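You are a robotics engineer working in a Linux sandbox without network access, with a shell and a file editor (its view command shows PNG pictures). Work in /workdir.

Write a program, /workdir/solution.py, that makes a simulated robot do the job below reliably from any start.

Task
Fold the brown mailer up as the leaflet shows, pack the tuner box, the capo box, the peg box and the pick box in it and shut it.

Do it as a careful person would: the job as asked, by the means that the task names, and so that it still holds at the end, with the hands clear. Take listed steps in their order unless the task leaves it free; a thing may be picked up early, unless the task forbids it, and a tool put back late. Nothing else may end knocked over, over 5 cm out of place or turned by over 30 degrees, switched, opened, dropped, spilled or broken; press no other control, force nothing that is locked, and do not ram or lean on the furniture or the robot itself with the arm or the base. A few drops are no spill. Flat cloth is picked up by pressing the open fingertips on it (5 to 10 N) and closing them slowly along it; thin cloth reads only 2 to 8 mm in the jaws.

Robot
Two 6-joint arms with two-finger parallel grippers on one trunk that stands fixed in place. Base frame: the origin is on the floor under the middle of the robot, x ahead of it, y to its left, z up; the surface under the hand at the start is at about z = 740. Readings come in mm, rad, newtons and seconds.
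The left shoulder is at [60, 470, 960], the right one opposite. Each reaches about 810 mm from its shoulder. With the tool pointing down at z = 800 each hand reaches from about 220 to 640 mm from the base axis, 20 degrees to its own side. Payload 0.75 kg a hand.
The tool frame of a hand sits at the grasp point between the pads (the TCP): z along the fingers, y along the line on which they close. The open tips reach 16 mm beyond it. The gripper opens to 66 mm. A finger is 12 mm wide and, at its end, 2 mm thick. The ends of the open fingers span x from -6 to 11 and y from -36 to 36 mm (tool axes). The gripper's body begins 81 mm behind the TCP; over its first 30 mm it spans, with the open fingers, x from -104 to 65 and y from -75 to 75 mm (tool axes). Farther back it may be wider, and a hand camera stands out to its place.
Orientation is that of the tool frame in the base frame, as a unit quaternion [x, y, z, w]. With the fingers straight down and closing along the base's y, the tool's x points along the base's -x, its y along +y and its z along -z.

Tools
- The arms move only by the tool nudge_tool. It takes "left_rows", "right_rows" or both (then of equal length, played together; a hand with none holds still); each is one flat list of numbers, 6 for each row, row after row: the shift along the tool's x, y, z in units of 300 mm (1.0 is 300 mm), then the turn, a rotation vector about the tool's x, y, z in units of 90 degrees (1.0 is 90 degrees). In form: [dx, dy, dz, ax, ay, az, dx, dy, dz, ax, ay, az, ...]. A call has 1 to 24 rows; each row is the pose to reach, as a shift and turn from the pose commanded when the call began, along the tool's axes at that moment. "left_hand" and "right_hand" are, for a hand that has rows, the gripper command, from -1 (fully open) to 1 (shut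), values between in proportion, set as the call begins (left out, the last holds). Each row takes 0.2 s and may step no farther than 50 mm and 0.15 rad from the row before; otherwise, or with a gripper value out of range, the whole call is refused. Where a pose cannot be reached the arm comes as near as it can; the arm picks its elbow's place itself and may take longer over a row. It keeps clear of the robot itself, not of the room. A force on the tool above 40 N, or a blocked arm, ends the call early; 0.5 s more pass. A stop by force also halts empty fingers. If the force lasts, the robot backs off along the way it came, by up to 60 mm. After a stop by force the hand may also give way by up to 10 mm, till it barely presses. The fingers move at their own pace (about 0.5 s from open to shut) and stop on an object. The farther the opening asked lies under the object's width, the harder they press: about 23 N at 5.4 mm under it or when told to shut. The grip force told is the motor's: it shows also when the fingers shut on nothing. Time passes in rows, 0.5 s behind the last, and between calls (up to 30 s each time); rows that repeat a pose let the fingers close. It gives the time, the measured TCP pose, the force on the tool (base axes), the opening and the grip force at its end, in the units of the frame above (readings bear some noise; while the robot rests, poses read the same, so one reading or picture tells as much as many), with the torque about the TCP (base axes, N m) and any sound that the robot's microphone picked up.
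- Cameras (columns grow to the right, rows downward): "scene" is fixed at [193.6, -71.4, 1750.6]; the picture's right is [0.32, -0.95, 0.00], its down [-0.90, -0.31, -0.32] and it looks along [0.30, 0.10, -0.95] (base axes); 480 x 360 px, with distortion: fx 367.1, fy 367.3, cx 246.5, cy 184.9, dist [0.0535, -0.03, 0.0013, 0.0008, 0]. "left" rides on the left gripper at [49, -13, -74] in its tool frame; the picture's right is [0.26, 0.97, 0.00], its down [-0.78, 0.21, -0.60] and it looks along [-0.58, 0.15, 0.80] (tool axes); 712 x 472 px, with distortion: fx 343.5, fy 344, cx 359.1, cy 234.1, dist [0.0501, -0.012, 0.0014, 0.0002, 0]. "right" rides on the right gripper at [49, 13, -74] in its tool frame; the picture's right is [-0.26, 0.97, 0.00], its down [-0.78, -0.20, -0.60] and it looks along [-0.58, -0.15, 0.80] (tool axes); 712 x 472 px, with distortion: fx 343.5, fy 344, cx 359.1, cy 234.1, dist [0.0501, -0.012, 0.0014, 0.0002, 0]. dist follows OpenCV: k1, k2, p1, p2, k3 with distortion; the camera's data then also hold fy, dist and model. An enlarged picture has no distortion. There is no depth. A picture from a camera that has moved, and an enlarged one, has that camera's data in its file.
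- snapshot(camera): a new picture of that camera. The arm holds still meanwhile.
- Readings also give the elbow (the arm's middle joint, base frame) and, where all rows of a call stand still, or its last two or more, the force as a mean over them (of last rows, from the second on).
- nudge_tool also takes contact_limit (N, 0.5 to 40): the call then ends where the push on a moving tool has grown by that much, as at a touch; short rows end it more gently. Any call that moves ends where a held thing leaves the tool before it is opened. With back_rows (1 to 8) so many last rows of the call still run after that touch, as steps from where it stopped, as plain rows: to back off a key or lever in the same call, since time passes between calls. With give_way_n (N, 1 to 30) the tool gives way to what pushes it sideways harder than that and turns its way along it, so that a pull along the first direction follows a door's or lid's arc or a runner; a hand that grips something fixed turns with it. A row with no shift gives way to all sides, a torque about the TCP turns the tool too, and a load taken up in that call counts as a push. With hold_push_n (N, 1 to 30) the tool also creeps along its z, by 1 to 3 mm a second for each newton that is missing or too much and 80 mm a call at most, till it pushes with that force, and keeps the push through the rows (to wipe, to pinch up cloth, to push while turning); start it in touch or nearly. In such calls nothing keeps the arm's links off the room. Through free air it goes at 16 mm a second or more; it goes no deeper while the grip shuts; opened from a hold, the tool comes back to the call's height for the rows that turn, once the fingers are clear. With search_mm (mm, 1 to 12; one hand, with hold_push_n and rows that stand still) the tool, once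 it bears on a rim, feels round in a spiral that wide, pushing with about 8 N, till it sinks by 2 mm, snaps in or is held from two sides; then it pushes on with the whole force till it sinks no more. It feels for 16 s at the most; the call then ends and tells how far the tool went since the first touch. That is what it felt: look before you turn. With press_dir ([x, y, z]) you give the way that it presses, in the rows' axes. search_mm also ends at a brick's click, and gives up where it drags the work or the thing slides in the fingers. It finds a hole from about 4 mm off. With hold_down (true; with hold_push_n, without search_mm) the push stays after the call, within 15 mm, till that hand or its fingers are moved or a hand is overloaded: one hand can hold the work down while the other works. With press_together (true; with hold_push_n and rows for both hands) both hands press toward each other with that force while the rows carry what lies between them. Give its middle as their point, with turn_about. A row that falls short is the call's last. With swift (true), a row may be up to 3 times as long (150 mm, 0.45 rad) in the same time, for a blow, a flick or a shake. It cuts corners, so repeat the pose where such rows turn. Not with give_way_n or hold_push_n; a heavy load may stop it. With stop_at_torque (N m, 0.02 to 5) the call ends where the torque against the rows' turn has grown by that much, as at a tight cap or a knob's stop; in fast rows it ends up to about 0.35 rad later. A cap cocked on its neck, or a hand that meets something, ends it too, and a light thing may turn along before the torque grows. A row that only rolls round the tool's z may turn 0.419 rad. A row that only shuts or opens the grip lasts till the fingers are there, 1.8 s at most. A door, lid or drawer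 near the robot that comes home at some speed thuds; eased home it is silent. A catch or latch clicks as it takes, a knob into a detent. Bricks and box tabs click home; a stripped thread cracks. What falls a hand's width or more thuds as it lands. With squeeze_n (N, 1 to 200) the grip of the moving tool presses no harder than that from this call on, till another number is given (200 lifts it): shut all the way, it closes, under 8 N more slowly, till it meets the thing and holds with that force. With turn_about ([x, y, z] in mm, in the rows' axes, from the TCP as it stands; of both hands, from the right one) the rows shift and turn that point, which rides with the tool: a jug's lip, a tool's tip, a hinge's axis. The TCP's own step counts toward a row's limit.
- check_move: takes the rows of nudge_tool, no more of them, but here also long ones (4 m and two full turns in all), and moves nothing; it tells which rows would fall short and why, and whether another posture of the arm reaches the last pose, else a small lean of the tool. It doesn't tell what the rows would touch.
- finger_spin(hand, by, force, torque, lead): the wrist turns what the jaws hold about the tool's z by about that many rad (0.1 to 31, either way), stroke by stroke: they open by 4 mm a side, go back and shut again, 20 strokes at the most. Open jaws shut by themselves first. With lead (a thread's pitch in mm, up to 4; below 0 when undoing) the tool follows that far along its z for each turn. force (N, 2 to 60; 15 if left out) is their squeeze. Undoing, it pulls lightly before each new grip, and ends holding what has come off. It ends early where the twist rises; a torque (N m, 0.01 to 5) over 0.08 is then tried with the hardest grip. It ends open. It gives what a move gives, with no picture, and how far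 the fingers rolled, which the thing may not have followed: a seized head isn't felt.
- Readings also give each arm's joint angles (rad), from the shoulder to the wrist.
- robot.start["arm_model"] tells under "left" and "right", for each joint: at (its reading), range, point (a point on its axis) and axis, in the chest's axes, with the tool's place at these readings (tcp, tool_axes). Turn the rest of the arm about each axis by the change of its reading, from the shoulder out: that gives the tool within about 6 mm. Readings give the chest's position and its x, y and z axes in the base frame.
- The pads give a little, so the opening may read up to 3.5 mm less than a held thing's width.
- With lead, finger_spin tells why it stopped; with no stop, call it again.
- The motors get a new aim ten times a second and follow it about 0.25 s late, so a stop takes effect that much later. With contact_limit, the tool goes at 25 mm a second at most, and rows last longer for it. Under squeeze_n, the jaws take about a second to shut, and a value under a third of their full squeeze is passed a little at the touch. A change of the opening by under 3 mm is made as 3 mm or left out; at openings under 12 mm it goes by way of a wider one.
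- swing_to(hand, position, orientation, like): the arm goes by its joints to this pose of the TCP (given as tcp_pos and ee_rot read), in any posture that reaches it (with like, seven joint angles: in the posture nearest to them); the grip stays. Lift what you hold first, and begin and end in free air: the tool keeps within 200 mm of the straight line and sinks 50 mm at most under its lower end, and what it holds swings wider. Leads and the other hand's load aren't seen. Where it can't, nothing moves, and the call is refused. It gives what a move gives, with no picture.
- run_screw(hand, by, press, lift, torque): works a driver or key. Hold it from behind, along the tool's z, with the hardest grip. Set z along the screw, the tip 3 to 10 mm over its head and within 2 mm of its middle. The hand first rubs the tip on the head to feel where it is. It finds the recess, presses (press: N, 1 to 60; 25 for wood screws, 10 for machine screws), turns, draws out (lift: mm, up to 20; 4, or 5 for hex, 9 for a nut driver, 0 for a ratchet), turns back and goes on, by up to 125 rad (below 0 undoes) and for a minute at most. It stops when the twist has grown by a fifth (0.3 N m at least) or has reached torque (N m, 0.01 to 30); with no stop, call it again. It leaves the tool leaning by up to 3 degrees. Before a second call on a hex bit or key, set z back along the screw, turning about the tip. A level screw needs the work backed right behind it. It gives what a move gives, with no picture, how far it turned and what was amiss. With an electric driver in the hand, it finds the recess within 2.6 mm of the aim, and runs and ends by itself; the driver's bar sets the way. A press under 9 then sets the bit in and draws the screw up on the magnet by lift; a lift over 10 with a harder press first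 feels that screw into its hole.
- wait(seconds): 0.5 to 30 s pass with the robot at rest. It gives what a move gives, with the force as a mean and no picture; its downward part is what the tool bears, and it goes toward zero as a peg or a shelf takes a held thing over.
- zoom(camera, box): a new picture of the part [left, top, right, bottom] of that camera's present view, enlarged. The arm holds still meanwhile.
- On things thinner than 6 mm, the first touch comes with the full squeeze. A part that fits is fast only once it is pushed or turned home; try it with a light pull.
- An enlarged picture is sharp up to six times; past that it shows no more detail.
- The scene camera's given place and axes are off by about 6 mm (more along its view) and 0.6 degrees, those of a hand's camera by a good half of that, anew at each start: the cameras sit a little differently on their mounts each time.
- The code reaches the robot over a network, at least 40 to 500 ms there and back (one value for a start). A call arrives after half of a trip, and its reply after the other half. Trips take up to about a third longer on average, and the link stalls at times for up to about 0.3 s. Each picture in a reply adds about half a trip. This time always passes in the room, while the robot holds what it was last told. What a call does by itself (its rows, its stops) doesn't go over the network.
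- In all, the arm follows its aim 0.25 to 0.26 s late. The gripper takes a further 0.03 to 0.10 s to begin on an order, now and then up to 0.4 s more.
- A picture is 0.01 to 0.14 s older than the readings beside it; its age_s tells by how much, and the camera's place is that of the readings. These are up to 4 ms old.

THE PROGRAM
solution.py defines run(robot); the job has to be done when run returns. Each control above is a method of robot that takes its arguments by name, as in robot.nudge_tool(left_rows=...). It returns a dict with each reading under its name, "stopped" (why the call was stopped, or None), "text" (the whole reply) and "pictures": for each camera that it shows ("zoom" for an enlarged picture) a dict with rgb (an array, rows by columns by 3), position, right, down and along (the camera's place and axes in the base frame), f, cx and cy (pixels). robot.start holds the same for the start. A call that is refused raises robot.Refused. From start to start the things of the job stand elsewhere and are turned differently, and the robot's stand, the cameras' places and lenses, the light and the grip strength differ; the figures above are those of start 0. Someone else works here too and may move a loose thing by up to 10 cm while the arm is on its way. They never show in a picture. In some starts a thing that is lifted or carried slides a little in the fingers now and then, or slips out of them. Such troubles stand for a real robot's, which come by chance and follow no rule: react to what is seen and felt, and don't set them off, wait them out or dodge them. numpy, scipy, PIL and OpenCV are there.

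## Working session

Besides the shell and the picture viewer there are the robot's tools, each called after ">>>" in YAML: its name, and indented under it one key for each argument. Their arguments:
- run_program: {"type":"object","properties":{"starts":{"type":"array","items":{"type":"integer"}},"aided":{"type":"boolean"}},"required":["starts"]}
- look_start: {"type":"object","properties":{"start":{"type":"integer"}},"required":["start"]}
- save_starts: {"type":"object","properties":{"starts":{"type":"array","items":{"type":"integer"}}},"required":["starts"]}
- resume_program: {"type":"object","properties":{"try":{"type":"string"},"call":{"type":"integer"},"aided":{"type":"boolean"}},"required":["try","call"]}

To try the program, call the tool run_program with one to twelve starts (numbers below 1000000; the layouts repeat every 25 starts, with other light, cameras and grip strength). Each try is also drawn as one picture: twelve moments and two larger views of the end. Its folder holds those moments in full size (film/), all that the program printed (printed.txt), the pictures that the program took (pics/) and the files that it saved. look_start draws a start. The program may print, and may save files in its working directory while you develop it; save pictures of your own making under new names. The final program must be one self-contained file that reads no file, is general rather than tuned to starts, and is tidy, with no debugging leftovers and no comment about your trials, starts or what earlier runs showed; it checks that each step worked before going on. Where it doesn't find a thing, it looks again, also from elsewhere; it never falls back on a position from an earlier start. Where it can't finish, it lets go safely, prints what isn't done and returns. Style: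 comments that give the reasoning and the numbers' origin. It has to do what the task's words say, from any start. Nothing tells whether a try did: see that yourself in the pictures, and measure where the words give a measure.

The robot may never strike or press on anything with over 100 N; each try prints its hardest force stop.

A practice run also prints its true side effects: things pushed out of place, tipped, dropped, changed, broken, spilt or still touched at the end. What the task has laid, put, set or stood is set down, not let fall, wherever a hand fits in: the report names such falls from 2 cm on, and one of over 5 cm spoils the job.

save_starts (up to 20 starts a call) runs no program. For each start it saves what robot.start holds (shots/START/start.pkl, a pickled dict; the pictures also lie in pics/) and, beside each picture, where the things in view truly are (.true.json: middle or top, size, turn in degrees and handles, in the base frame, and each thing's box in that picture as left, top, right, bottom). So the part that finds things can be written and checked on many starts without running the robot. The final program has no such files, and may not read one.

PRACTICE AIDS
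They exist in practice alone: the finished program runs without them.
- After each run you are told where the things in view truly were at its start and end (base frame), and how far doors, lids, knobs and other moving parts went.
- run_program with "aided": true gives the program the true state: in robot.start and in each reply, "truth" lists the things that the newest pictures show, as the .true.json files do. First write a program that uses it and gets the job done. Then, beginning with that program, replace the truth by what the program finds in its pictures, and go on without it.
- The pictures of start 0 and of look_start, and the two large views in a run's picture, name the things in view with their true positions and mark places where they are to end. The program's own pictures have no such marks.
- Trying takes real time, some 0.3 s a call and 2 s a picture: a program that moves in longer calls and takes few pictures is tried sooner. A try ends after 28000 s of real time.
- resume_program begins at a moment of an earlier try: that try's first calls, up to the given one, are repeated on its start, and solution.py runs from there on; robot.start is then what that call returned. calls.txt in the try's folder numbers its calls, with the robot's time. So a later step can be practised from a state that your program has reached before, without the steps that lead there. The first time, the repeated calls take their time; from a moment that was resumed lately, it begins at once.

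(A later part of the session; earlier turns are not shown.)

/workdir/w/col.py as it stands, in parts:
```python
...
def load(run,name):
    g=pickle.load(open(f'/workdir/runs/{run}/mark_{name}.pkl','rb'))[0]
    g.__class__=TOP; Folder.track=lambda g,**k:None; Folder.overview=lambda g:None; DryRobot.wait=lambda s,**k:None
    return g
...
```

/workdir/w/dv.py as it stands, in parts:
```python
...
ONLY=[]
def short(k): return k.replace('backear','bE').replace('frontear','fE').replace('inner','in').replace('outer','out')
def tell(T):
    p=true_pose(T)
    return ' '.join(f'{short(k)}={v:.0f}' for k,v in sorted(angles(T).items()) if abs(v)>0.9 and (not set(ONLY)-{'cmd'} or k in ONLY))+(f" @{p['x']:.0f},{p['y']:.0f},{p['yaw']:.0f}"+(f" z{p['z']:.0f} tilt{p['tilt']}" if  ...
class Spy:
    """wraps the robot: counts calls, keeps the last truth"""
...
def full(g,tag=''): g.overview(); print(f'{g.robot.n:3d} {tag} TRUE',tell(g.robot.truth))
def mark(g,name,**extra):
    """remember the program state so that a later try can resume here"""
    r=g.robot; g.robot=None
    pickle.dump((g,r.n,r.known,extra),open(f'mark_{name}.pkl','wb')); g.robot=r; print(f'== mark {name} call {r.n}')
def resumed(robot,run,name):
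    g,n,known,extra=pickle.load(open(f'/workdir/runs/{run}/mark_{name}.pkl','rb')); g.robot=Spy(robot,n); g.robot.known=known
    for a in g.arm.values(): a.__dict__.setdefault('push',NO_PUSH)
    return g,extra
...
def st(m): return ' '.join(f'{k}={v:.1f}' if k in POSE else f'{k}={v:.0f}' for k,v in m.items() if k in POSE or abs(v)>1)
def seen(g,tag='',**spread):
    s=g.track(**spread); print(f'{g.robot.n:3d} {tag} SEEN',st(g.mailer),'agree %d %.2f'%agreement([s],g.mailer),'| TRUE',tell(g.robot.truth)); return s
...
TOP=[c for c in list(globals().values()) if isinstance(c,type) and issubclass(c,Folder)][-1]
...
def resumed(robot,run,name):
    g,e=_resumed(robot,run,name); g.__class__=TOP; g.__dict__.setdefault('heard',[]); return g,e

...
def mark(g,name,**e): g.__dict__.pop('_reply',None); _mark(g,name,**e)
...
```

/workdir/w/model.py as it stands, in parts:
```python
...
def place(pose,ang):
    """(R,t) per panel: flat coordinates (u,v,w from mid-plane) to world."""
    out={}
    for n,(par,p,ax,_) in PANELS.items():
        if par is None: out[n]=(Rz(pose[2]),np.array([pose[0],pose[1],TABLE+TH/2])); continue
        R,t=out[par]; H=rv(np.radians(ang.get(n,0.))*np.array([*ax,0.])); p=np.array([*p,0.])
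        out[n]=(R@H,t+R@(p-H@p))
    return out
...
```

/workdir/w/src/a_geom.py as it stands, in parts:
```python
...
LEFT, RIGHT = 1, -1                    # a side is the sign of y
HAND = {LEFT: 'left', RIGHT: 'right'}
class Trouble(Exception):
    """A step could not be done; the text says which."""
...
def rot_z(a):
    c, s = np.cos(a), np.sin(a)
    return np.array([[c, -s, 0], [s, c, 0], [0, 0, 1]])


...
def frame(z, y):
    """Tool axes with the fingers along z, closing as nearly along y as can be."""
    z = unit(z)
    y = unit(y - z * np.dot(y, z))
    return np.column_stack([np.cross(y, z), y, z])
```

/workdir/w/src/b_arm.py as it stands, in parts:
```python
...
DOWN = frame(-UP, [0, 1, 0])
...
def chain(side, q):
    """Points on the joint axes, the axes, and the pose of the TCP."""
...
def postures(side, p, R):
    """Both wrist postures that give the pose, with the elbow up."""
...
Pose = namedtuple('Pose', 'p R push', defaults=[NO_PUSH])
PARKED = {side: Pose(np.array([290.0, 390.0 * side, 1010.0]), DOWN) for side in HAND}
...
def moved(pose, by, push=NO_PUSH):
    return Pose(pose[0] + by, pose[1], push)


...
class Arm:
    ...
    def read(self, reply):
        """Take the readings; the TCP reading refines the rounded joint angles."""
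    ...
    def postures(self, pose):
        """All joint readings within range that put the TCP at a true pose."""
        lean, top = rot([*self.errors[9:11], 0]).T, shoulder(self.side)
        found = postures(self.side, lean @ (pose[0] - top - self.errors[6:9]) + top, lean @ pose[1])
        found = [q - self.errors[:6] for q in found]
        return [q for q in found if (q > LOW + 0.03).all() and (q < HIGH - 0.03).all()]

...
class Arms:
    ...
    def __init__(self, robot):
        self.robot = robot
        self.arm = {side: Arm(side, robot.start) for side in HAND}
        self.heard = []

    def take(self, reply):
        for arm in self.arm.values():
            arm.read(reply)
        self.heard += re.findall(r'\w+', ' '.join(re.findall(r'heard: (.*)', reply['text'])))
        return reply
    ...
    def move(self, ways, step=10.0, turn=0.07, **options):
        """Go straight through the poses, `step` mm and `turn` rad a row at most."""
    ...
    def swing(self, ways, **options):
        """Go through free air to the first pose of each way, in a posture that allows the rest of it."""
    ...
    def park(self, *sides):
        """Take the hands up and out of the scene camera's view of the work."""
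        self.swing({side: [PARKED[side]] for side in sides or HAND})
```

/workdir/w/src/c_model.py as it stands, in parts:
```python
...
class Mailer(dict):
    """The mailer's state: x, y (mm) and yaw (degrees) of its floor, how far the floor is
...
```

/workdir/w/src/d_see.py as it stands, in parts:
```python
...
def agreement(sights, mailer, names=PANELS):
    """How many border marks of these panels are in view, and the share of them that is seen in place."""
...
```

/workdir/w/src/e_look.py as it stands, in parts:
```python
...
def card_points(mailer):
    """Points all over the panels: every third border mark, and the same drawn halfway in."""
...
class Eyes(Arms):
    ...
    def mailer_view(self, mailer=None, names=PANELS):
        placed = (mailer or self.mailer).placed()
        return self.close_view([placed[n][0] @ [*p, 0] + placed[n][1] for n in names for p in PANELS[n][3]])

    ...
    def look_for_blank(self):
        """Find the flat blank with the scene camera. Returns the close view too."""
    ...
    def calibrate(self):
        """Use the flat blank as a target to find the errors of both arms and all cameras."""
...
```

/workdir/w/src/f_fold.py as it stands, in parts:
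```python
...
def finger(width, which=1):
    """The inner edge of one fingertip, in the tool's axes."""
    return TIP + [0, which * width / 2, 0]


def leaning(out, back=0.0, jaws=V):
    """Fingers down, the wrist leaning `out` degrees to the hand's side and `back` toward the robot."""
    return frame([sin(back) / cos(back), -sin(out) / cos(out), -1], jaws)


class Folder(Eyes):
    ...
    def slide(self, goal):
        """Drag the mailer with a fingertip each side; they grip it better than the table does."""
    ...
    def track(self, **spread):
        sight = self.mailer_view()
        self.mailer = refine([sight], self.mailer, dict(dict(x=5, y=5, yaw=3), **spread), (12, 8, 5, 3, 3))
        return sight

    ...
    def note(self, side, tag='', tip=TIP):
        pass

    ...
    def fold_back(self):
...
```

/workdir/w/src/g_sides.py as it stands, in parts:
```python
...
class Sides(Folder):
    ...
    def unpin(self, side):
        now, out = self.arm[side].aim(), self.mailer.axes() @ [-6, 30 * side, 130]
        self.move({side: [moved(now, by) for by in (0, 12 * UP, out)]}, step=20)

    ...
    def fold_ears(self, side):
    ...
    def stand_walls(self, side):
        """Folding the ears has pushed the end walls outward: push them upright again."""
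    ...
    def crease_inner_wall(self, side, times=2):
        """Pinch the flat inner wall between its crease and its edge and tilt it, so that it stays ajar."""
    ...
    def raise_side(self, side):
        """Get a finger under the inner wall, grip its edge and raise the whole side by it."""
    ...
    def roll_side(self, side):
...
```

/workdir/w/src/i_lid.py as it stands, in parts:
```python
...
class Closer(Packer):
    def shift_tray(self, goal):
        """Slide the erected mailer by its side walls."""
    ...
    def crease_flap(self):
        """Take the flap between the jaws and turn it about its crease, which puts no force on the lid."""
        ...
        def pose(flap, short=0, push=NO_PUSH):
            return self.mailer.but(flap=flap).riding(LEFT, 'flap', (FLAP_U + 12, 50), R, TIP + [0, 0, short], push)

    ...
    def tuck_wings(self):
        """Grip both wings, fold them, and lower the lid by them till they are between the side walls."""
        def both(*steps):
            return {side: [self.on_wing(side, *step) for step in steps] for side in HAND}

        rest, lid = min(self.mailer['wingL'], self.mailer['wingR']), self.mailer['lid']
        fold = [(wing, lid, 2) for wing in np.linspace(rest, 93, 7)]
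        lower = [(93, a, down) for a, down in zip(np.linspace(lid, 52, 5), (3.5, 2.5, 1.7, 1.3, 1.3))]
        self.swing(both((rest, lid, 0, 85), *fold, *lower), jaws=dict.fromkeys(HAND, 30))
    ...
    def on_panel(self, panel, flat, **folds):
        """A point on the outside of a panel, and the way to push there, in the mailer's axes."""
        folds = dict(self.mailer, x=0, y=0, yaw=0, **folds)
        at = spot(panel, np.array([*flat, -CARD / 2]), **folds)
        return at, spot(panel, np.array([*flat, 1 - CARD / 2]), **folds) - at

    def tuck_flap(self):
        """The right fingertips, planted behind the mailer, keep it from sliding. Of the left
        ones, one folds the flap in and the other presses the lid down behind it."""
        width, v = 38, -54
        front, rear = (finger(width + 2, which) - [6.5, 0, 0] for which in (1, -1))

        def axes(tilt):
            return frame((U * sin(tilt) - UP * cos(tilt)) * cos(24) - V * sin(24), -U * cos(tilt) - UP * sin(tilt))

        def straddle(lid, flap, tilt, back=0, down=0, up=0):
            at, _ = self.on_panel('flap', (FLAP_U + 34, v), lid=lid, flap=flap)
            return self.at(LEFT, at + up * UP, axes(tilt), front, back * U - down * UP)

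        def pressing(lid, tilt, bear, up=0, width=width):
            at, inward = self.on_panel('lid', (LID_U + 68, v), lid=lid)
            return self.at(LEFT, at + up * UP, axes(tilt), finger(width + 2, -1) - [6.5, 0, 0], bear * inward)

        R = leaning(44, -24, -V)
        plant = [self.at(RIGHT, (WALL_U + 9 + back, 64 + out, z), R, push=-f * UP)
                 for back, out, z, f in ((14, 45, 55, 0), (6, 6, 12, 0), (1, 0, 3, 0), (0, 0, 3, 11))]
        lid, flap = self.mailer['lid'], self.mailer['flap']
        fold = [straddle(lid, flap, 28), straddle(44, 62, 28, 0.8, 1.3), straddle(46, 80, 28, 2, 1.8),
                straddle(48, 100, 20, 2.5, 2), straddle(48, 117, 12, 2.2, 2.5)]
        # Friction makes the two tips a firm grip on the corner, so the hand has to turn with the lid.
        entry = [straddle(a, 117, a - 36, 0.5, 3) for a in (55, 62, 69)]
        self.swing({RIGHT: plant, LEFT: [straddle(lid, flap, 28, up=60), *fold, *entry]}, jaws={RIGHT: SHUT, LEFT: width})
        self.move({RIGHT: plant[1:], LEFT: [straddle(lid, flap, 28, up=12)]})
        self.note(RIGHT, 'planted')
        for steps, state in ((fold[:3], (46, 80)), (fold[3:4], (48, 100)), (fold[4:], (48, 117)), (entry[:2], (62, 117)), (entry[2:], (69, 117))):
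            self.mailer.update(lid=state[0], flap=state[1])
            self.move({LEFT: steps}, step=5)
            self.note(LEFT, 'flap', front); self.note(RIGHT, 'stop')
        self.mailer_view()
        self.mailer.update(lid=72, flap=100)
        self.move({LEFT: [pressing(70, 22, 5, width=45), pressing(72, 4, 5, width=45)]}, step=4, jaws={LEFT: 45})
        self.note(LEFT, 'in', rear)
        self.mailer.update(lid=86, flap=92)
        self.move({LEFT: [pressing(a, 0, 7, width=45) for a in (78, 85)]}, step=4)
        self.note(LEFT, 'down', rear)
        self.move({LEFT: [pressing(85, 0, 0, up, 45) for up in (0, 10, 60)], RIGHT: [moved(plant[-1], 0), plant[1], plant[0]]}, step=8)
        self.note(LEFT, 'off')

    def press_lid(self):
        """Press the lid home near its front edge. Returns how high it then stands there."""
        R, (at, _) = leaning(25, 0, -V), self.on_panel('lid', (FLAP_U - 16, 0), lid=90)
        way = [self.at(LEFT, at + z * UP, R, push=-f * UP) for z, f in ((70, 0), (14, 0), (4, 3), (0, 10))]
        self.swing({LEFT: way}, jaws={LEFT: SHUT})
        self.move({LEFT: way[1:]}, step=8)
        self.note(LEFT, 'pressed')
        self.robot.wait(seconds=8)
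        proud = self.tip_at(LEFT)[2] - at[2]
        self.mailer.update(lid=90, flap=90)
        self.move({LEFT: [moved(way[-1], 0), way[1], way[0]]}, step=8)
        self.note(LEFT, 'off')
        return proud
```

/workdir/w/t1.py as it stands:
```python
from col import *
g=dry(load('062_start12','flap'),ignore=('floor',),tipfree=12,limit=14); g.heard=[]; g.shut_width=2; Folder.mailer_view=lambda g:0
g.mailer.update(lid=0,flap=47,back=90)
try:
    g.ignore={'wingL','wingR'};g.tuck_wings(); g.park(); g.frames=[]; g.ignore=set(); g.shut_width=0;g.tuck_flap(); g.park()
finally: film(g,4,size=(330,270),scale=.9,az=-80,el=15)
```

```bash
cd /workdir/w; cat > t6.py <<'E'
from dv import *
def segdist(eye,P,a,b):
    # distance between segments eye-P and a-b, by sampling a-b
    S=np.linspace(a,b,12); d=P-eye; L=np.linalg.norm(d,axis=1); d=d/L[:,None]
    t=np.clip((S-eye)@d.T,0,L); return np.linalg.norm(S[:,None]-eye-t[...,None]*d[None],axis=2).min(0)
def hidden(side,pose,eye,P):
    q=min([q for q in postures(side,pose[0],pose[1]) if (q>LOW).all() and (q<HIGH).all()],key=lambda q:np.abs(q-WRIST_DOWN).sum())
    pts,_,tcp,R=chain(side,q)
    caps=[(pts[0]-[0,0,130],pts[0],60),(pts[0],pts[2],45),(pts[2],pts[4],35),(pts[4],tcp-80*R[:,2],45),(tcp-80*R[:,2],tcp,45),(tcp+R@[0,-70,-90],tcp+R@[0,70,-90],25),(tcp+R@[55,0,-85],tcp+R@[-85,0,-125],28)]
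    return np.any([segdist(eye,P,a,b)<r for a,b,r in caps],0)
ms=[Mailer(x=350,y=45,yaw=-10),Mailer(x=398,back=90,front=90),Mailer(x=440,back=90,front=90)]
P=np.vstack([card_points(m)[::3] for m in ms])
B=np.array([[x,y*s,750.] for x in (400,500,600,680) for y in (250,330,405,490) for s in (1,-1)])
C={'def':(290,390,1010),'fold':(230,470,980),'out':(250,620,1010),'out2':(130,720,1010),'in':(215,300,1000)}
for k in range(25):
    S=pickle.load(open(f'/workdir/shots/{k}/start.pkl','rb')); eye=np.array(S['pictures']['scene']['position'])
    o=[]
    for s in HAND:
        o.append(' '.join('%s %2d/%2d'%(n,100*hidden(s,(np.array(p)*[1.,s,1],DOWN),eye,P).mean(),hidden(s,(np.array(p)*[1.,s,1],DOWN),eye,B).sum()) for n,p in C.items()))
    print('%2d'%k,eye.round(0),' | '.join(o))
E
python t6.py
```

```text
 0 [ 194.  -71. 1751.] def  0/ 0 fold  0/ 0 out  0/ 0 out2  0/ 0 in  0/ 0 | def  0/ 0 fold  0/ 0 out  0/ 0 out2  0/ 0 in  0/ 0
 1 [  95.  158. 2065.] def  0/ 2 fold  0/ 0 out  0/ 0 out2  0/ 0 in  0/ 1 | def  0/ 0 fold  0/ 0 out  0/ 0 out2  0/ 0 in  0/ 1
 2 [ 242. -113. 1746.] def  0/ 0 fold  0/ 0 out  0/ 0 out2  0/ 0 in  0/ 0 | def  0/ 0 fold  0/ 0 out  0/ 0 out2  0/ 0 in  0/ 0
 3 [  74. -100. 2106.] def  0/ 0 fold  0/ 0 out  0/ 0 out2  0/ 0 in  0/ 1 | def  0/ 2 fold  0/ 0 out  0/ 0 out2  0/ 0 in  0/ 1
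 4 [  23. -163. 2039.] def  0/ 1 fold  0/ 0 out  0/ 0 out2  0/ 0 in  0/ 1 | def  0/ 3 fold  0/ 0 out  0/ 0 out2  0/ 0 in  0/ 1
 5 [ 252. -192. 1698.] def  0/ 0 fold  0/ 0 out  0/ 0 out2  0/ 0 in  0/ 0 | def  0/ 1 fold  0/ 0 out  0/ 0 out2  0/ 0 in  0/ 0
 6 [  98. -316. 2029.] def  0/ 0 fold  0/ 0 out  0/ 0 out2  0/ 0 in  0/ 0 | def  0/ 3 fold  0/ 0 out  0/ 0 out2  0/ 0 in  0/ 0
 7 [ 231. -247. 1738.] def  0/ 0 fold  0/ 0 out  0/ 0 out2  0/ 0 in  0/ 0 | def  0/ 2 fold  0/ 0 out  0/ 0 out2  0/ 0 in  0/ 0
 8 [ 254.   36. 1804.] def  0/ 0 fold  0/ 0 out  0/ 0 out2  0/ 0 in  0/ 0 | def  0/ 0 fold  0/ 0 out  0/ 0 out2  0/ 0 in  0/ 0
 9 [ 192. -194. 1780.] def  0/ 0 fold  0/ 0 out  0/ 0 out2  0/ 0 in  0/ 0 | def  0/ 2 fold  0/ 0 out  0/ 0 out2  0/ 0 in  0/ 0
10 [ 175.  196. 1739.] def  0/ 2 fold  0/ 0 out  0/ 0 out2  0/ 0 in  0/ 1 | def  0/ 0 fold  0/ 0 out  0/ 0 out2  0/ 0 in  0/ 0
11 [ 245.   55. 1746.] def  0/ 0 fold  0/ 0 out  0/ 0 out2  0/ 0 in  0/ 0 | def  0/ 0 fold  0/ 0 out  0/ 0 out2  0/ 0 in  0/ 0
12 [-150. -644. 1844.] def  0/ 0 fold  0/ 0 out  0/ 0 out2  0/ 0 in  0/ 0 | def  2/ 7 fold  0/ 5 out  0/ 3 out2  0/ 0 in 36/ 1
13 [  85. -106. 1736.] def  0/ 0 fold  0/ 0 out  0/ 0 out2  0/ 0 in  0/ 0 | def  0/ 2 fold  0/ 0 out  0/ 0 out2  0/ 0 in  0/ 2
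14 [ 138.  663. 1358.] def 77/18 fold 95/ 5 out 53/15 out2  0/ 0 in 35/11 | def  0/ 0 fold  0/ 0 out  0/ 0 out2  0/ 0 in  0/ 0
15 [ 191. -334. 2004.] def  0/ 0 fold  0/ 0 out  0/ 0 out2  0/ 0 in  0/ 0 | def  0/ 1 fold  0/ 0 out  0/ 0 out2  0/ 0 in  0/ 0
16 [ 251.   18. 1751.] def  0/ 0 fold  0/ 0 out  0/ 0 out2  0/ 0 in  0/ 0 | def  0/ 0 fold  0/ 0 out  0/ 0 out2  0/ 0 in  0/ 0
17 [ 273.  169. 1777.] def  0/ 1 fold  0/ 0 out  0/ 0 out2  0/ 0 in  0/ 0 | def  0/ 0 fold  0/ 0 out  0/ 0 out2  0/ 0 in  0/ 0
18 [  93.  170. 1746.] def  0/ 3 fold  0/ 0 out  0/ 0 out2  0/ 0 in  0/ 1 | def  0/ 0 fold  0/ 0 out  0/ 0 out2  0/ 0 in  0/ 0
19 [ 212. -209. 1764.] def  0/ 0 fold  0/ 0 out  0/ 0 out2  0/ 0 in  0/ 0 | def  0/ 2 fold  0/ 0 out  0/ 0 out2  0/ 0 in  0/ 0
20 [ -71. -121. 2071.] def  0/ 1 fold  0/ 0 out  0/ 0 out2  0/ 0 in  0/ 1 | def  0/ 3 fold  0/ 0 out  0/ 0 out2  0/ 0 in  0/ 1
21 [ 227. -114. 1757.] def  0/ 0 fold  0/ 0 out  0/ 0 out2  0/ 0 in  0/ 0 | def  0/ 0 fold  0/ 0 out  0/ 0 out2  0/ 0 in  0/ 0
22 [ 196. -130. 1724.] def  0/ 0 fold  0/ 0 out  0/ 0 out2  0/ 0 in  0/ 0 | def  0/ 0 fold  0/ 0 out  0/ 0 out2  0/ 0 in  0/ 1
23 [ 243.   64. 1790.] def  0/ 0 fold  0/ 0 out  0/ 0 out2  0/ 0 in  0/ 0 | def  0/ 0 fold  0/ 0 out  0/ 0 out2  0/ 0 in  0/ 0
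24 [  70.  -94. 1711.] def  0/ 0 fold  0/ 0 out  0/ 0 out2  0/ 0 in  0/ 0 | def  0/ 1 fold  0/ 0 out  0/ 0 out2  0/ 0 in  0/ 2
```

```bash
cd /workdir/w; python - <<'E'
s=open('src/b_arm.py').read()
s=s.replace('''        self.heard = []

    def take(''','''        self.heard = []
        # A scene camera that stands far to one side looks through that arm's parking place.
        eye = robot.start['pictures']['scene']['position']
        self.parking = {side: ASIDE[side] if eye[1] * side > 400 else PARKED[side] for side in HAND}

    def take(''')
s=s.replace('''for side in HAND}


def between''','''for side in HAND}
ASIDE = {side: Pose(np.array([140.0, 700.0 * side, 1000.0]), rot_z(1.0 * side) @ DOWN) for side in HAND}


def between''')
s=s.replace("self.swing({side: [PARKED[side]] for side in sides or HAND})","self.swing({side: [self.parking[side]] for side in sides or HAND})")
open('src/b_arm.py','w').write(s)
s=open('src/i_lid.py').read()
i=s.index("        R = leaning(44, -24, -V)\n        plant"); j=s.index("        lid, flap = self.mailer['lid'], self.mailer['flap']\n        fold = [straddle")
s=s[:i]+s[j:]
s=s.replace("self.swing({RIGHT: plant, LEFT: [straddle(lid, flap, 28, up=60), *fold, *entry]}, jaws={RIGHT: SHUT, LEFT: width})","self.swing({LEFT: [straddle(lid, flap, 28, up=60), *fold, *entry]}, jaws={LEFT: width})")
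s=s.replace("""self.move({RIGHT: plant[1:], LEFT: [straddle(lid, flap, 28, up=12)]})
        self.note(RIGHT, 'planted')""","self.move({LEFT: [straddle(lid, flap, 28, up=12)]})")
s=s.replace("; self.note(RIGHT, 'stop')","").replace(", RIGHT: [moved(plant[-1], 0), plant[1], plant[0]]}","}")
s=s.replace("width, v = 38, -54","width, v = 38, 0").replace("        self.mailer_view()\n","")
s=s.replace("[pressing(a, 0, 7, width=45) for a in (78, 85)]","[pressing(a, 0, 5, width=45) for a in (78, 86)]").replace("pressing(70, 22, 5, width=45), pressing(72, 4, 5, width=45)","pressing(70, 22, 4, width=45), pressing(72, 4, 4, width=45)")
s=s.replace('''        """The right fingertips, planted behind the mailer, keep it from sliding. Of the left
        ones, one folds the flap in and the other presses the lid down behind it."""''','''        """One fingertip folds the flap in while the other presses the lid down behind it."""''')
open('src/i_lid.py','w').write(s)
s=open('dv.py').read()
s=s.replace("g.__dict__.setdefault('heard',[]); return g,e","g.__dict__.setdefault('heard',[]); g.__dict__.setdefault('parking',dict(PARKED)); return g,e")
open('dv.py','w').write(s)
s=open('col.py').read()
s=s.replace("g.__class__=TOP; Folder.track","g.__class__=TOP; g.__dict__.setdefault('parking',dict(PARKED)); Folder.track")
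open('col.py','w').write(s)
E
python t1.py | tail -11
cat > ../solution.py <<'E'
import sys
sys.path.insert(0,'/workdir/w')
from col import *
def run(robot):
    g,_=resumed(robot,'066_start12','tucked')
    ONLY[:]='back lid flap wingL wingR front'.split()
    g.tuck_flap(); g.park(); seen(g,x=8); full(g)
E
```

```text
tuck_wings:64 n=16    
tuck_wings:65 n=7    
tuck_wings:66 n=3    
tuck_wings:72 n=31 Lf-/flap:3@30 Rf+/flap:3@30   
tuck_wings:72 n=17 Rf+/flap:-13@12 Lf-/flap:-13@12 Rf+/lid:-7@8 Lf-/lid:-7@8 Rmotor/deck:-5@16 Lmotor/deck:-5@16   
tuck_wings:77 n=6 Rmotor/deck:-2@0 Lmotor/deck:-2@0 Lf-/flap:5@5 Rf+/flap:5@5 Lf+/outerL:7@0 Rf-/outerR:7@0   
tuck_wings:79 n=3 Lf-/flap:4@0 Rf+/flap:4@0   
tuck_wings:81 n=12 Lf-/flap:8@0 Rf+/flap:8@0   
<module>:5 n=19    Traceback (most recent call last):
  File "/workdir/w/t1.py", line 5, in <module>
    g.ignore={'wingL','wingR'};g.tuck_wings(); g.park(); g.frames=[]; g.ignore=set(); g.shut_width=0;g.tuck_flap(); g.park()
                                                                                                     ~~~~~~~~~~~^^
  File "/workdir/w/src/i_lid.py", line 112, in tuck_flap
    self.swing({LEFT: [straddle(lid, flap, 28, up=60), *fold, *entry]}, jaws={LEFT: width})
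    ~~~~~~~~~~^^^^^^^^^^^^^^^^^^^^^^^^^^^^^^^^^^^^^^^^^^^^^^^^^^^^^^^^^^^^^^^^^^^^^^^^^^^^^
  File "/workdir/w/src/b_arm.py", line 288, in swing
    raise Trouble('the %s hand cannot work at %s' % (HAND[side], np.round(ways[side][0][0])))
a_geom.Trouble: the left hand cannot work at [403.   4. 967.]

During handling of the above exception, another exception occurred:

Traceback (most recent call last):
  File "/workdir/w/t1.py", line 6, in <module>
    finally: film(g,4,size=(330,270),scale=.9,az=-80,el=15)
             ~~~~^^^^^^^^^^^^^^^^^^^^^^^^^^^^^^^^^^^^^^^^^^
  File "/workdir/w/col.py", line 119, in film
    def film(g,cols=3,pick=None,**k): sheet([render(m,p,w,tag=t,**k) for t,m,p,w in g.frames if not pick or t in pick],cols)
                                      ~~~~~^^^^^^^^^^^^^^^^^^^^^^^^^^^^^^^^^^^^^^^^^^^^^^^^^^^^^^^^^^^^^^^^^^^^^^^^^^^^^^^^^
  File "/workdir/w/dv.py", line 55, in sheet
    H=max(i.shape[0] for i in ims);W=max(i.shape[1] for i in ims); o=[]
ValueError: max() iterable argument is empty
```

>>> resume_program:
  try: "066_start12"
  call: 457
  aided: true

```text
start 12: the program ran to its end; ended at 1350 s after 13 calls; force stops 0; side effects: none; picture: runs/069_start12/film.png
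truly, at the start (base frame, mm): brown mailer middle [364.0, 46.0, 741.0], turned -64.0 degrees; tuner box middle [396.0, 298.0, 750.0], turned -52.0 degrees; brown mailer inside top [368.0, 48.0, 743.0], turned -64.0 degrees; capo box middle [679.0, 251.0, 749.0], turned -105.0 degrees; peg box middle [641.0, -289.0, 750.0], turned -62.0 degrees; pick box middle [402.0, -353.0, 749.0], turned -76.0 degrees; brown mailer right front ear middle [339.0, -92.0, 741.0], turned to -0.0 degrees (shut 90.0, open 0.0); brown mailer right inner wall middle [444.0, -120.0, 741.0], turned to 0.0 degrees (shut 90.0, open 0.0); brown mailer right wall top middle [431.0, -92.0, 741.0], turned to 0.0 degrees (shut 90.0, open 0.0); brown mailer right outer wall middle [417.0, -64.0, 741.0], turned to -0.0 degrees (shut 90.0, open 0.0); brown mailer right back ear middle [488.0, -21.0, 741.0], turned to 0.0 degrees (shut 90.0, open 0.0); brown mailer left outer wall middle [311.0, 156.0, 741.0], turned to -0.0 degrees (shut 90.0, open 0.0); brown mailer left wall top middle [297.0, 185.0, 741.0], turned to 0.0 degrees (shut 90.0, open 0.0); brown mailer front wall middle [289.0, 10.0, 741.0], turned to 0.0 degrees (shut 90.0, open 0.0); brown mailer left back ear middle [389.0, 185.0, 741.0], turned to 0.0 degrees (shut 90.0, open 0.0); brown mailer left front ear middle [240.0, 114.0, 741.0], turned to -0.0 degrees (shut 90.0, open 0.0)
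truly, at the end (base frame, mm): pick box middle [456.0, -45.0, 752.0], turned -90.0 degrees; brown mailer right wall top middle [467.0, -93.0, 799.0], turned to 83.1 degrees (shut 90.0, open 0.0); brown mailer left wall top middle [480.0, 87.0, 799.0], turned to 82.9 degrees (shut 90.0, open 0.0); brown mailer right front ear middle [436.0, -91.0, 769.0], turned to 89.5 degrees (shut 90.0, open 0.0); brown mailer right lid wing middle [464.0, -85.0, 792.0], turned to 88.4 degrees (shut 90.0, open 0.0); brown mailer left lid wing middle [475.0, 80.0, 792.0], turned to 88.4 degrees (shut 90.0, open 0.0); brown mailer right outer wall middle [467.0, -96.0, 770.0], turned to 89.5 degrees (shut 90.0, open 0.0); brown mailer left outer wall middle [480.0, 91.0, 770.0], turned to 89.5 degrees (shut 90.0, open 0.0); brown mailer right inner wall middle [468.0, -89.0, 771.0], turned to 96.2 degrees (shut 90.0, open 0.0); brown mailer left inner wall middle [479.0, 83.0, 771.0], turned to 96.4 degrees (shut 90.0, open 0.0); brown mailer tuck flap middle [401.0, 2.0, 816.0], turned to 39.3 degrees (shut 90.0, open 0.0)
truly, parts that move: brown mailer right front ear turns from 90 (shut) to 0 (open) degrees: -0 at the start, -0 to 89.5 on the way, 89.5 at the end; brown mailer right inner wall turns from 90 (shut) to 0 (open) degrees: 0 at the start, 0 to 96.2 on the way, 96.2 at the end; brown mailer right wall top turns from 90 (shut) to 0 (open) degrees: 0 at the start, 0 to 83.1 on the way, 83.1 at the end; brown mailer right outer wall turns from 90 (shut) to 0 (open) degrees: -0 at the start, -0 to 89.5 on the way, 89.5 at the end; brown mailer right back ear turns from 90 (shut) to 0 (open) degrees: 0 at the start, 0 to 0 on the way, 0 at the end; brown mailer left outer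 wall turns from 90 (shut) to 0 (open) degrees: -0 at the start, -0 to 89.6 on the way, 89.5 at the end; brown mailer left wall top turns from 90 (shut) to 0 (open) degrees: 0 at the start, 0 to 82.9 on the way, 82.9 at the end; brown mailer front wall turns from 90 (shut) to 0 (open) degrees: 0 at the start, 0 to 90.1 on the way, 90.1 at the end
460 flap l tip [-44.7   3.2 113.7] lag [-4.6 -3.2 -0.4] F [-3.  2.  1.] w 38.5 sq 0.2 back=91 flap=80 front=90 lid=45 wingR=88 @449,-2,-5
461 flap l tip [-36.5   3.4 101.4] lag [-6.2 -3.4 -0.1] F [-3.  1.  1.] w 39.1 sq 1.5 back=91 flap=78 front=90 lid=52 wingR=88 @464,-2,-4
462 flap l tip [-29.1   3.9  95.9] lag [-4.6 -3.9  1. ] F [-5.  3.  0.] w 39.1 sq 1.1 back=91 flap=67 front=90 lid=59 wingR=88 @476,-2,-4
463 flap l tip [-38.2   5.5  67.7] lag [-2.2 -5.5  6.5] F [-0. -0. -0.] w 38.6 sq 0.9 back=91 flap=58 front=90 lid=74 wingR=88 @477,-2,-4
464 flap l tip [-39.7   4.2  57.8] lag [-1.9 -4.2  4.6] F [ 1. -0. -0.] w 38.6 sq 0.4 flap=57 front=90 lid=78 wingR=89 @477,-2,-4
465 in l tip [-15.6   3.2  72.7] lag [ 3.4 -3.2  7.7] F [-1.  2. -0.] w 44.8 sq 0.2 flap=51 front=90 lid=81 wingR=89 @473,-2,-4
466 down l tip [-16.9   3.2  63.2] lag [ 1.2 -3.2  1.3] F [-3.  4.  9.] w 44.0 sq 0.1 flap=35 front=90 lid=86 wingR=89 @473,-2,-4
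467 off l tip [-35.9  -4.9 123.1] lag [ 0.3 -1.1  5.3] F [ 1. -0. -3.] w 44.7 sq 0.2 flap=39 front=90 lid=74 wingR=88 @474,-3,-4
469  SEEN x=439.6 y=5.4 yaw=-3.0 front=88 back=90 frontearL=89 backearL=89 frontearR=89 backearR=89 outerL=90 topL=83 innerL=97 outerR=90 topR=83 innerR=97 flap=92 lid=86 wingL=88 wingR=88 agree 404 0.07 | TRUE flap=39 wingL=88 wingR=88 @474,-3,-4
470  TRUE flap=39 wingL=88 wingR=88
```

```bash
cd /workdir/w; python - <<'E'
s=open('src/i_lid.py').read()
i=s.index("    def tuck_flap(self):"); j=s.index("    def press_lid(self):")
s=s[:i]+'''    def tuck_flap(self):
        """The right fingertips, planted behind the mailer, keep it from sliding. Of the left
        ones, one folds the flap in and the other presses the lid down behind it."""
        width, v = 38, -54
        front, rear = (finger(width + 2, which) - [6.5, 0, 0] for which in (1, -1))

        def axes(tilt):
            return frame((U * sin(tilt) - UP * cos(tilt)) * cos(24) - V * sin(24), -U * cos(tilt) - UP * sin(tilt))

        def straddle(lid, flap, tilt, back=0, down=0, up=0):
            at, _ = self.on_panel('flap', (FLAP_U + 34, v), lid=lid, flap=flap)
            return self.at(LEFT, at + up * UP, axes(tilt), front, back * U - down * UP)

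        def pressing(lid, tilt, bear, up=0):
            at, inward = self.on_panel('lid', (LID_U + 68, v), lid=lid)
            return self.at(LEFT, at + up * UP, axes(tilt), finger(47, -1) - [6.5, 0, 0], bear * inward)

        R = leaning(44, -24, -V)
        plant = [self.at(RIGHT, (WALL_U + 9 + back, 64 + out, z), R, push=-f * UP)
                 for back, out, z, f in ((14, 45, 55, 0), (6, 6, 12, 0), (1, 0, 3, 0), (0, 0, 3, 11))]
        lid, flap = self.mailer['lid'], self.mailer['flap']
        fold = [straddle(lid, flap, 28), straddle(44, 62, 28, 0.8, 1.3), straddle(46, 80, 28, 2, 1.8),
                straddle(48, 100, 20, 2.5, 2), straddle(48, 117, 12, 2.2, 2.5)]
        # Friction makes the two tips a firm grip on the corner, so the hand has to turn with the lid.
        entry = [straddle(a, 117, a - 36, 0.5, 3) for a in (55, 62, 69)]
        self.swing({RIGHT: plant, LEFT: [straddle(lid, flap, 28, up=60), *fold, *entry]}, jaws={RIGHT: SHUT, LEFT: width})
        self.move({RIGHT: plant[1:], LEFT: [straddle(lid, flap, 28, up=12)]})
        self.note(RIGHT, 'planted')
        for steps, state in ((fold, (48, 117)), (entry, (69, 117))):
            self.mailer.update(lid=state[0], flap=state[1])
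            self.move({LEFT: steps}, step=5)
            self.note(LEFT, 'flap', front); self.note(RIGHT, 'stop')
        self.mailer.update(lid=72, flap=100)
        self.move({LEFT: [pressing(70, 22, 4), pressing(72, 4, 4)]}, step=4, jaws={LEFT: 45})
        self.note(LEFT, 'in', rear)
        self.mailer.update(lid=90, flap=89)
        self.move({LEFT: [pressing(a, 0, 6) for a in (78, 86)]}, step=4)
        self.note(LEFT, 'down', rear)
        self.move({LEFT: [pressing(86, 0, 0, up) for up in (0, 10, 60)], RIGHT: [moved(plant[-1], 0), plant[1], plant[0]]}, step=8)
        self.note(LEFT, 'off')

'''+s[j:]
open('src/i_lid.py','w').write(s)
E
cat > src/j_job.py <<'E'
from i_lid import *
# --------------------------------------------------------------------------
# The job, step by step.
# --------------------------------------------------------------------------
FOR_SIDES = dict(x=398.0, y=0.0, yaw=0.0)
FOR_LID = dict(x=445.0, y=0.0, yaw=0.0)


class Job(Closer):

    def is_at(self, goal, x=5, y=10, yaw=3):
        return all(abs(self.mailer[k] - goal[k]) < most for k, most in zip(POSE, (x, y, yaw)))

    def get_ready(self):
        self.park()
        self.calibrate()

    def place_blank(self):
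        for _ in range(5):
            self.mailer = self.look_for_blank()[0]
            if self.is_at(FOR_FRONT):
                return
            self.slide(FOR_FRONT)
            self.park()
        raise Trouble('the flat mailer could not be slid into reach')

    def make_back(self):
        self.fold_back()
        self.park()
        self.track(x=15, y=15, yaw=8, front=8, back=8)

    def place_for_sides(self):
        for _ in range(3):
            if self.is_at(FOR_SIDES, 12, 15, 4):
                return
            self.slide(FOR_SIDES)
            self.park()
            self.track(x=10, y=10, yaw=5, front=4, back=4)

    def make_ears(self):
        for side in (RIGHT, LEFT):
            self.pin(-side)
            self.fold_ears(side)
            self.park(side)
            self.unpin(-side)
            self.park(-side)
            self.track(front=8, back=8)

    def make_side(self, side):
        self.pin(-side)
        self.crease_inner_wall(side)
        if side == LEFT:
            self.stand_walls(side)
        self.raise_side(side)
        self.roll_side(side)
        self.park(side)
        self.mailer.update({'back': 90, 'front': 88, 'top' + TAG[side]: 83, 'inner' + TAG[side]: 97})
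        self.track(x=12, y=12, yaw=5)

    def make_left(self):
        self.make_side(LEFT)

    def make_right(self):
        self.make_side(RIGHT)

    def place_for_lid(self):
        self.track()
        self.shift_tray(FOR_LID)
        self.park()
        self.track()

    def make_flap(self):
        self.crease_flap()
        self.park(LEFT)
        self.track(flap=10, lid=3)

    def make_wings(self):
        self.tuck_wings()
        self.park()
        self.track(x=8, lid=10, flap=5)

    def shut(self):
        self.tuck_flap()
        self.park()
        self.track(x=8)


STEPS = ['get_ready', 'clear_table', 'place_blank', 'fold_front', 'make_back', 'place_for_sides', 'make_ears', 'make_left',
         'make_right', 'pack', 'place_for_lid', 'make_flap', 'make_wings', 'shut']
E
cat >> dv.py <<'E'

_track=Folder.track
def _t(g,**k):
    s=_track(g,**k); print(f'{g.robot.n:3d} TRACK',st(g.mailer),'agree %d %.2f'%agreement([s],g.mailer),'| TRUE',tell(g.robot.truth))
    pickle.dump((s.camera,g.mailer,g.robot.truth),open(f'pic_{g.robot.n:03d}.pkl','wb')); return s
Folder.track=_t
def drive(robot,run=None,after=None,until=None):
    """run the job's steps, from the mark left by step `after` of an earlier try"""
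    import traceback
    g=resumed(robot,run,after)[0] if run else TOP(Spy(robot)); log=[]
    try:
        for name in STEPS[STEPS.index(after)+1 if after else 0:]:
            t=g.robot.t; getattr(g,name)(); mark(g,name); log.append(f'{name}@{g.robot.n}')
            print('##',name,'%.0fs'%(g.robot.t-t),tell(g.robot.truth))
            if name==until: break
    except Exception as e:
        traceback.print_exc(file=sys.stdout); log.append(f'FAILED {name}: {e}')
    print('\n'*3+'.'*1500); print(' '.join(log)); print(' '.join(f'{short(k)}={v:.0f}' for k,v in sorted(g.robot.known.items())))
    return g
E
cat > ../solution.py <<'E'
import sys
sys.path.insert(0,'/workdir/w')
from col import *
def run(robot): drive(robot)
E
python t1.py | tail -9; git init -q . 2>/dev/null; printf 'cache\n__pycache__\n*.png\n*.pkl\n' > .gitignore; git add -A; git -c user.name=a -c user.email=a@b commit -qm "lid works, top level"
```

```text
<module>:5 n=19    
tuck_flap:116 n=29    
tuck_flap:117 n=10 Rf+/outerR:-3@9 Rf+/back:-2@9 Rf+/backearR:-2@9 Rf-/outerR:1@9 Rf-/back:1@9 Rf-/backearR:2@9   
tuck_flap:121 n=17 Rf+/outerR:-3@0 Rf+/back:-2@0 Rf+/backearR:-2@0 Rf-/outerR:1@0 Rf-/back:1@0 Rf-/backearR:2@0   
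tuck_flap:121 n=9 Lf+/flap:-4@2 Lf+/lid:-4@2 Rf+/outerR:-3@0 Rf+/back:-2@0 Rf+/backearR:-2@0 Rf-/outerR:1@0   
tuck_flap:124 n=8 Rf+/outerR:-3@0 Rf+/back:-2@0 Rf+/backearR:-2@0 Rf-/outerR:1@0 Rf-/back:1@0 Rf-/backearR:2@0   
tuck_flap:127 n=5 Rf+/outerR:-3@0 Rf+/back:-2@0 Rf+/backearR:-2@0 Rf-/outerR:1@0 Rf-/back:1@0 Rf-/backearR:2@0   
tuck_flap:129 n=12 Rf+/outerR:-3@0 Rf+/back:-2@0 Rf+/backearR:-2@0 Rf-/outerR:1@0 Rf-/back:1@0 Rf-/backearR:2@0   
<module>:5 n=29    
bash: git: command not found
bash: git: command not found
```

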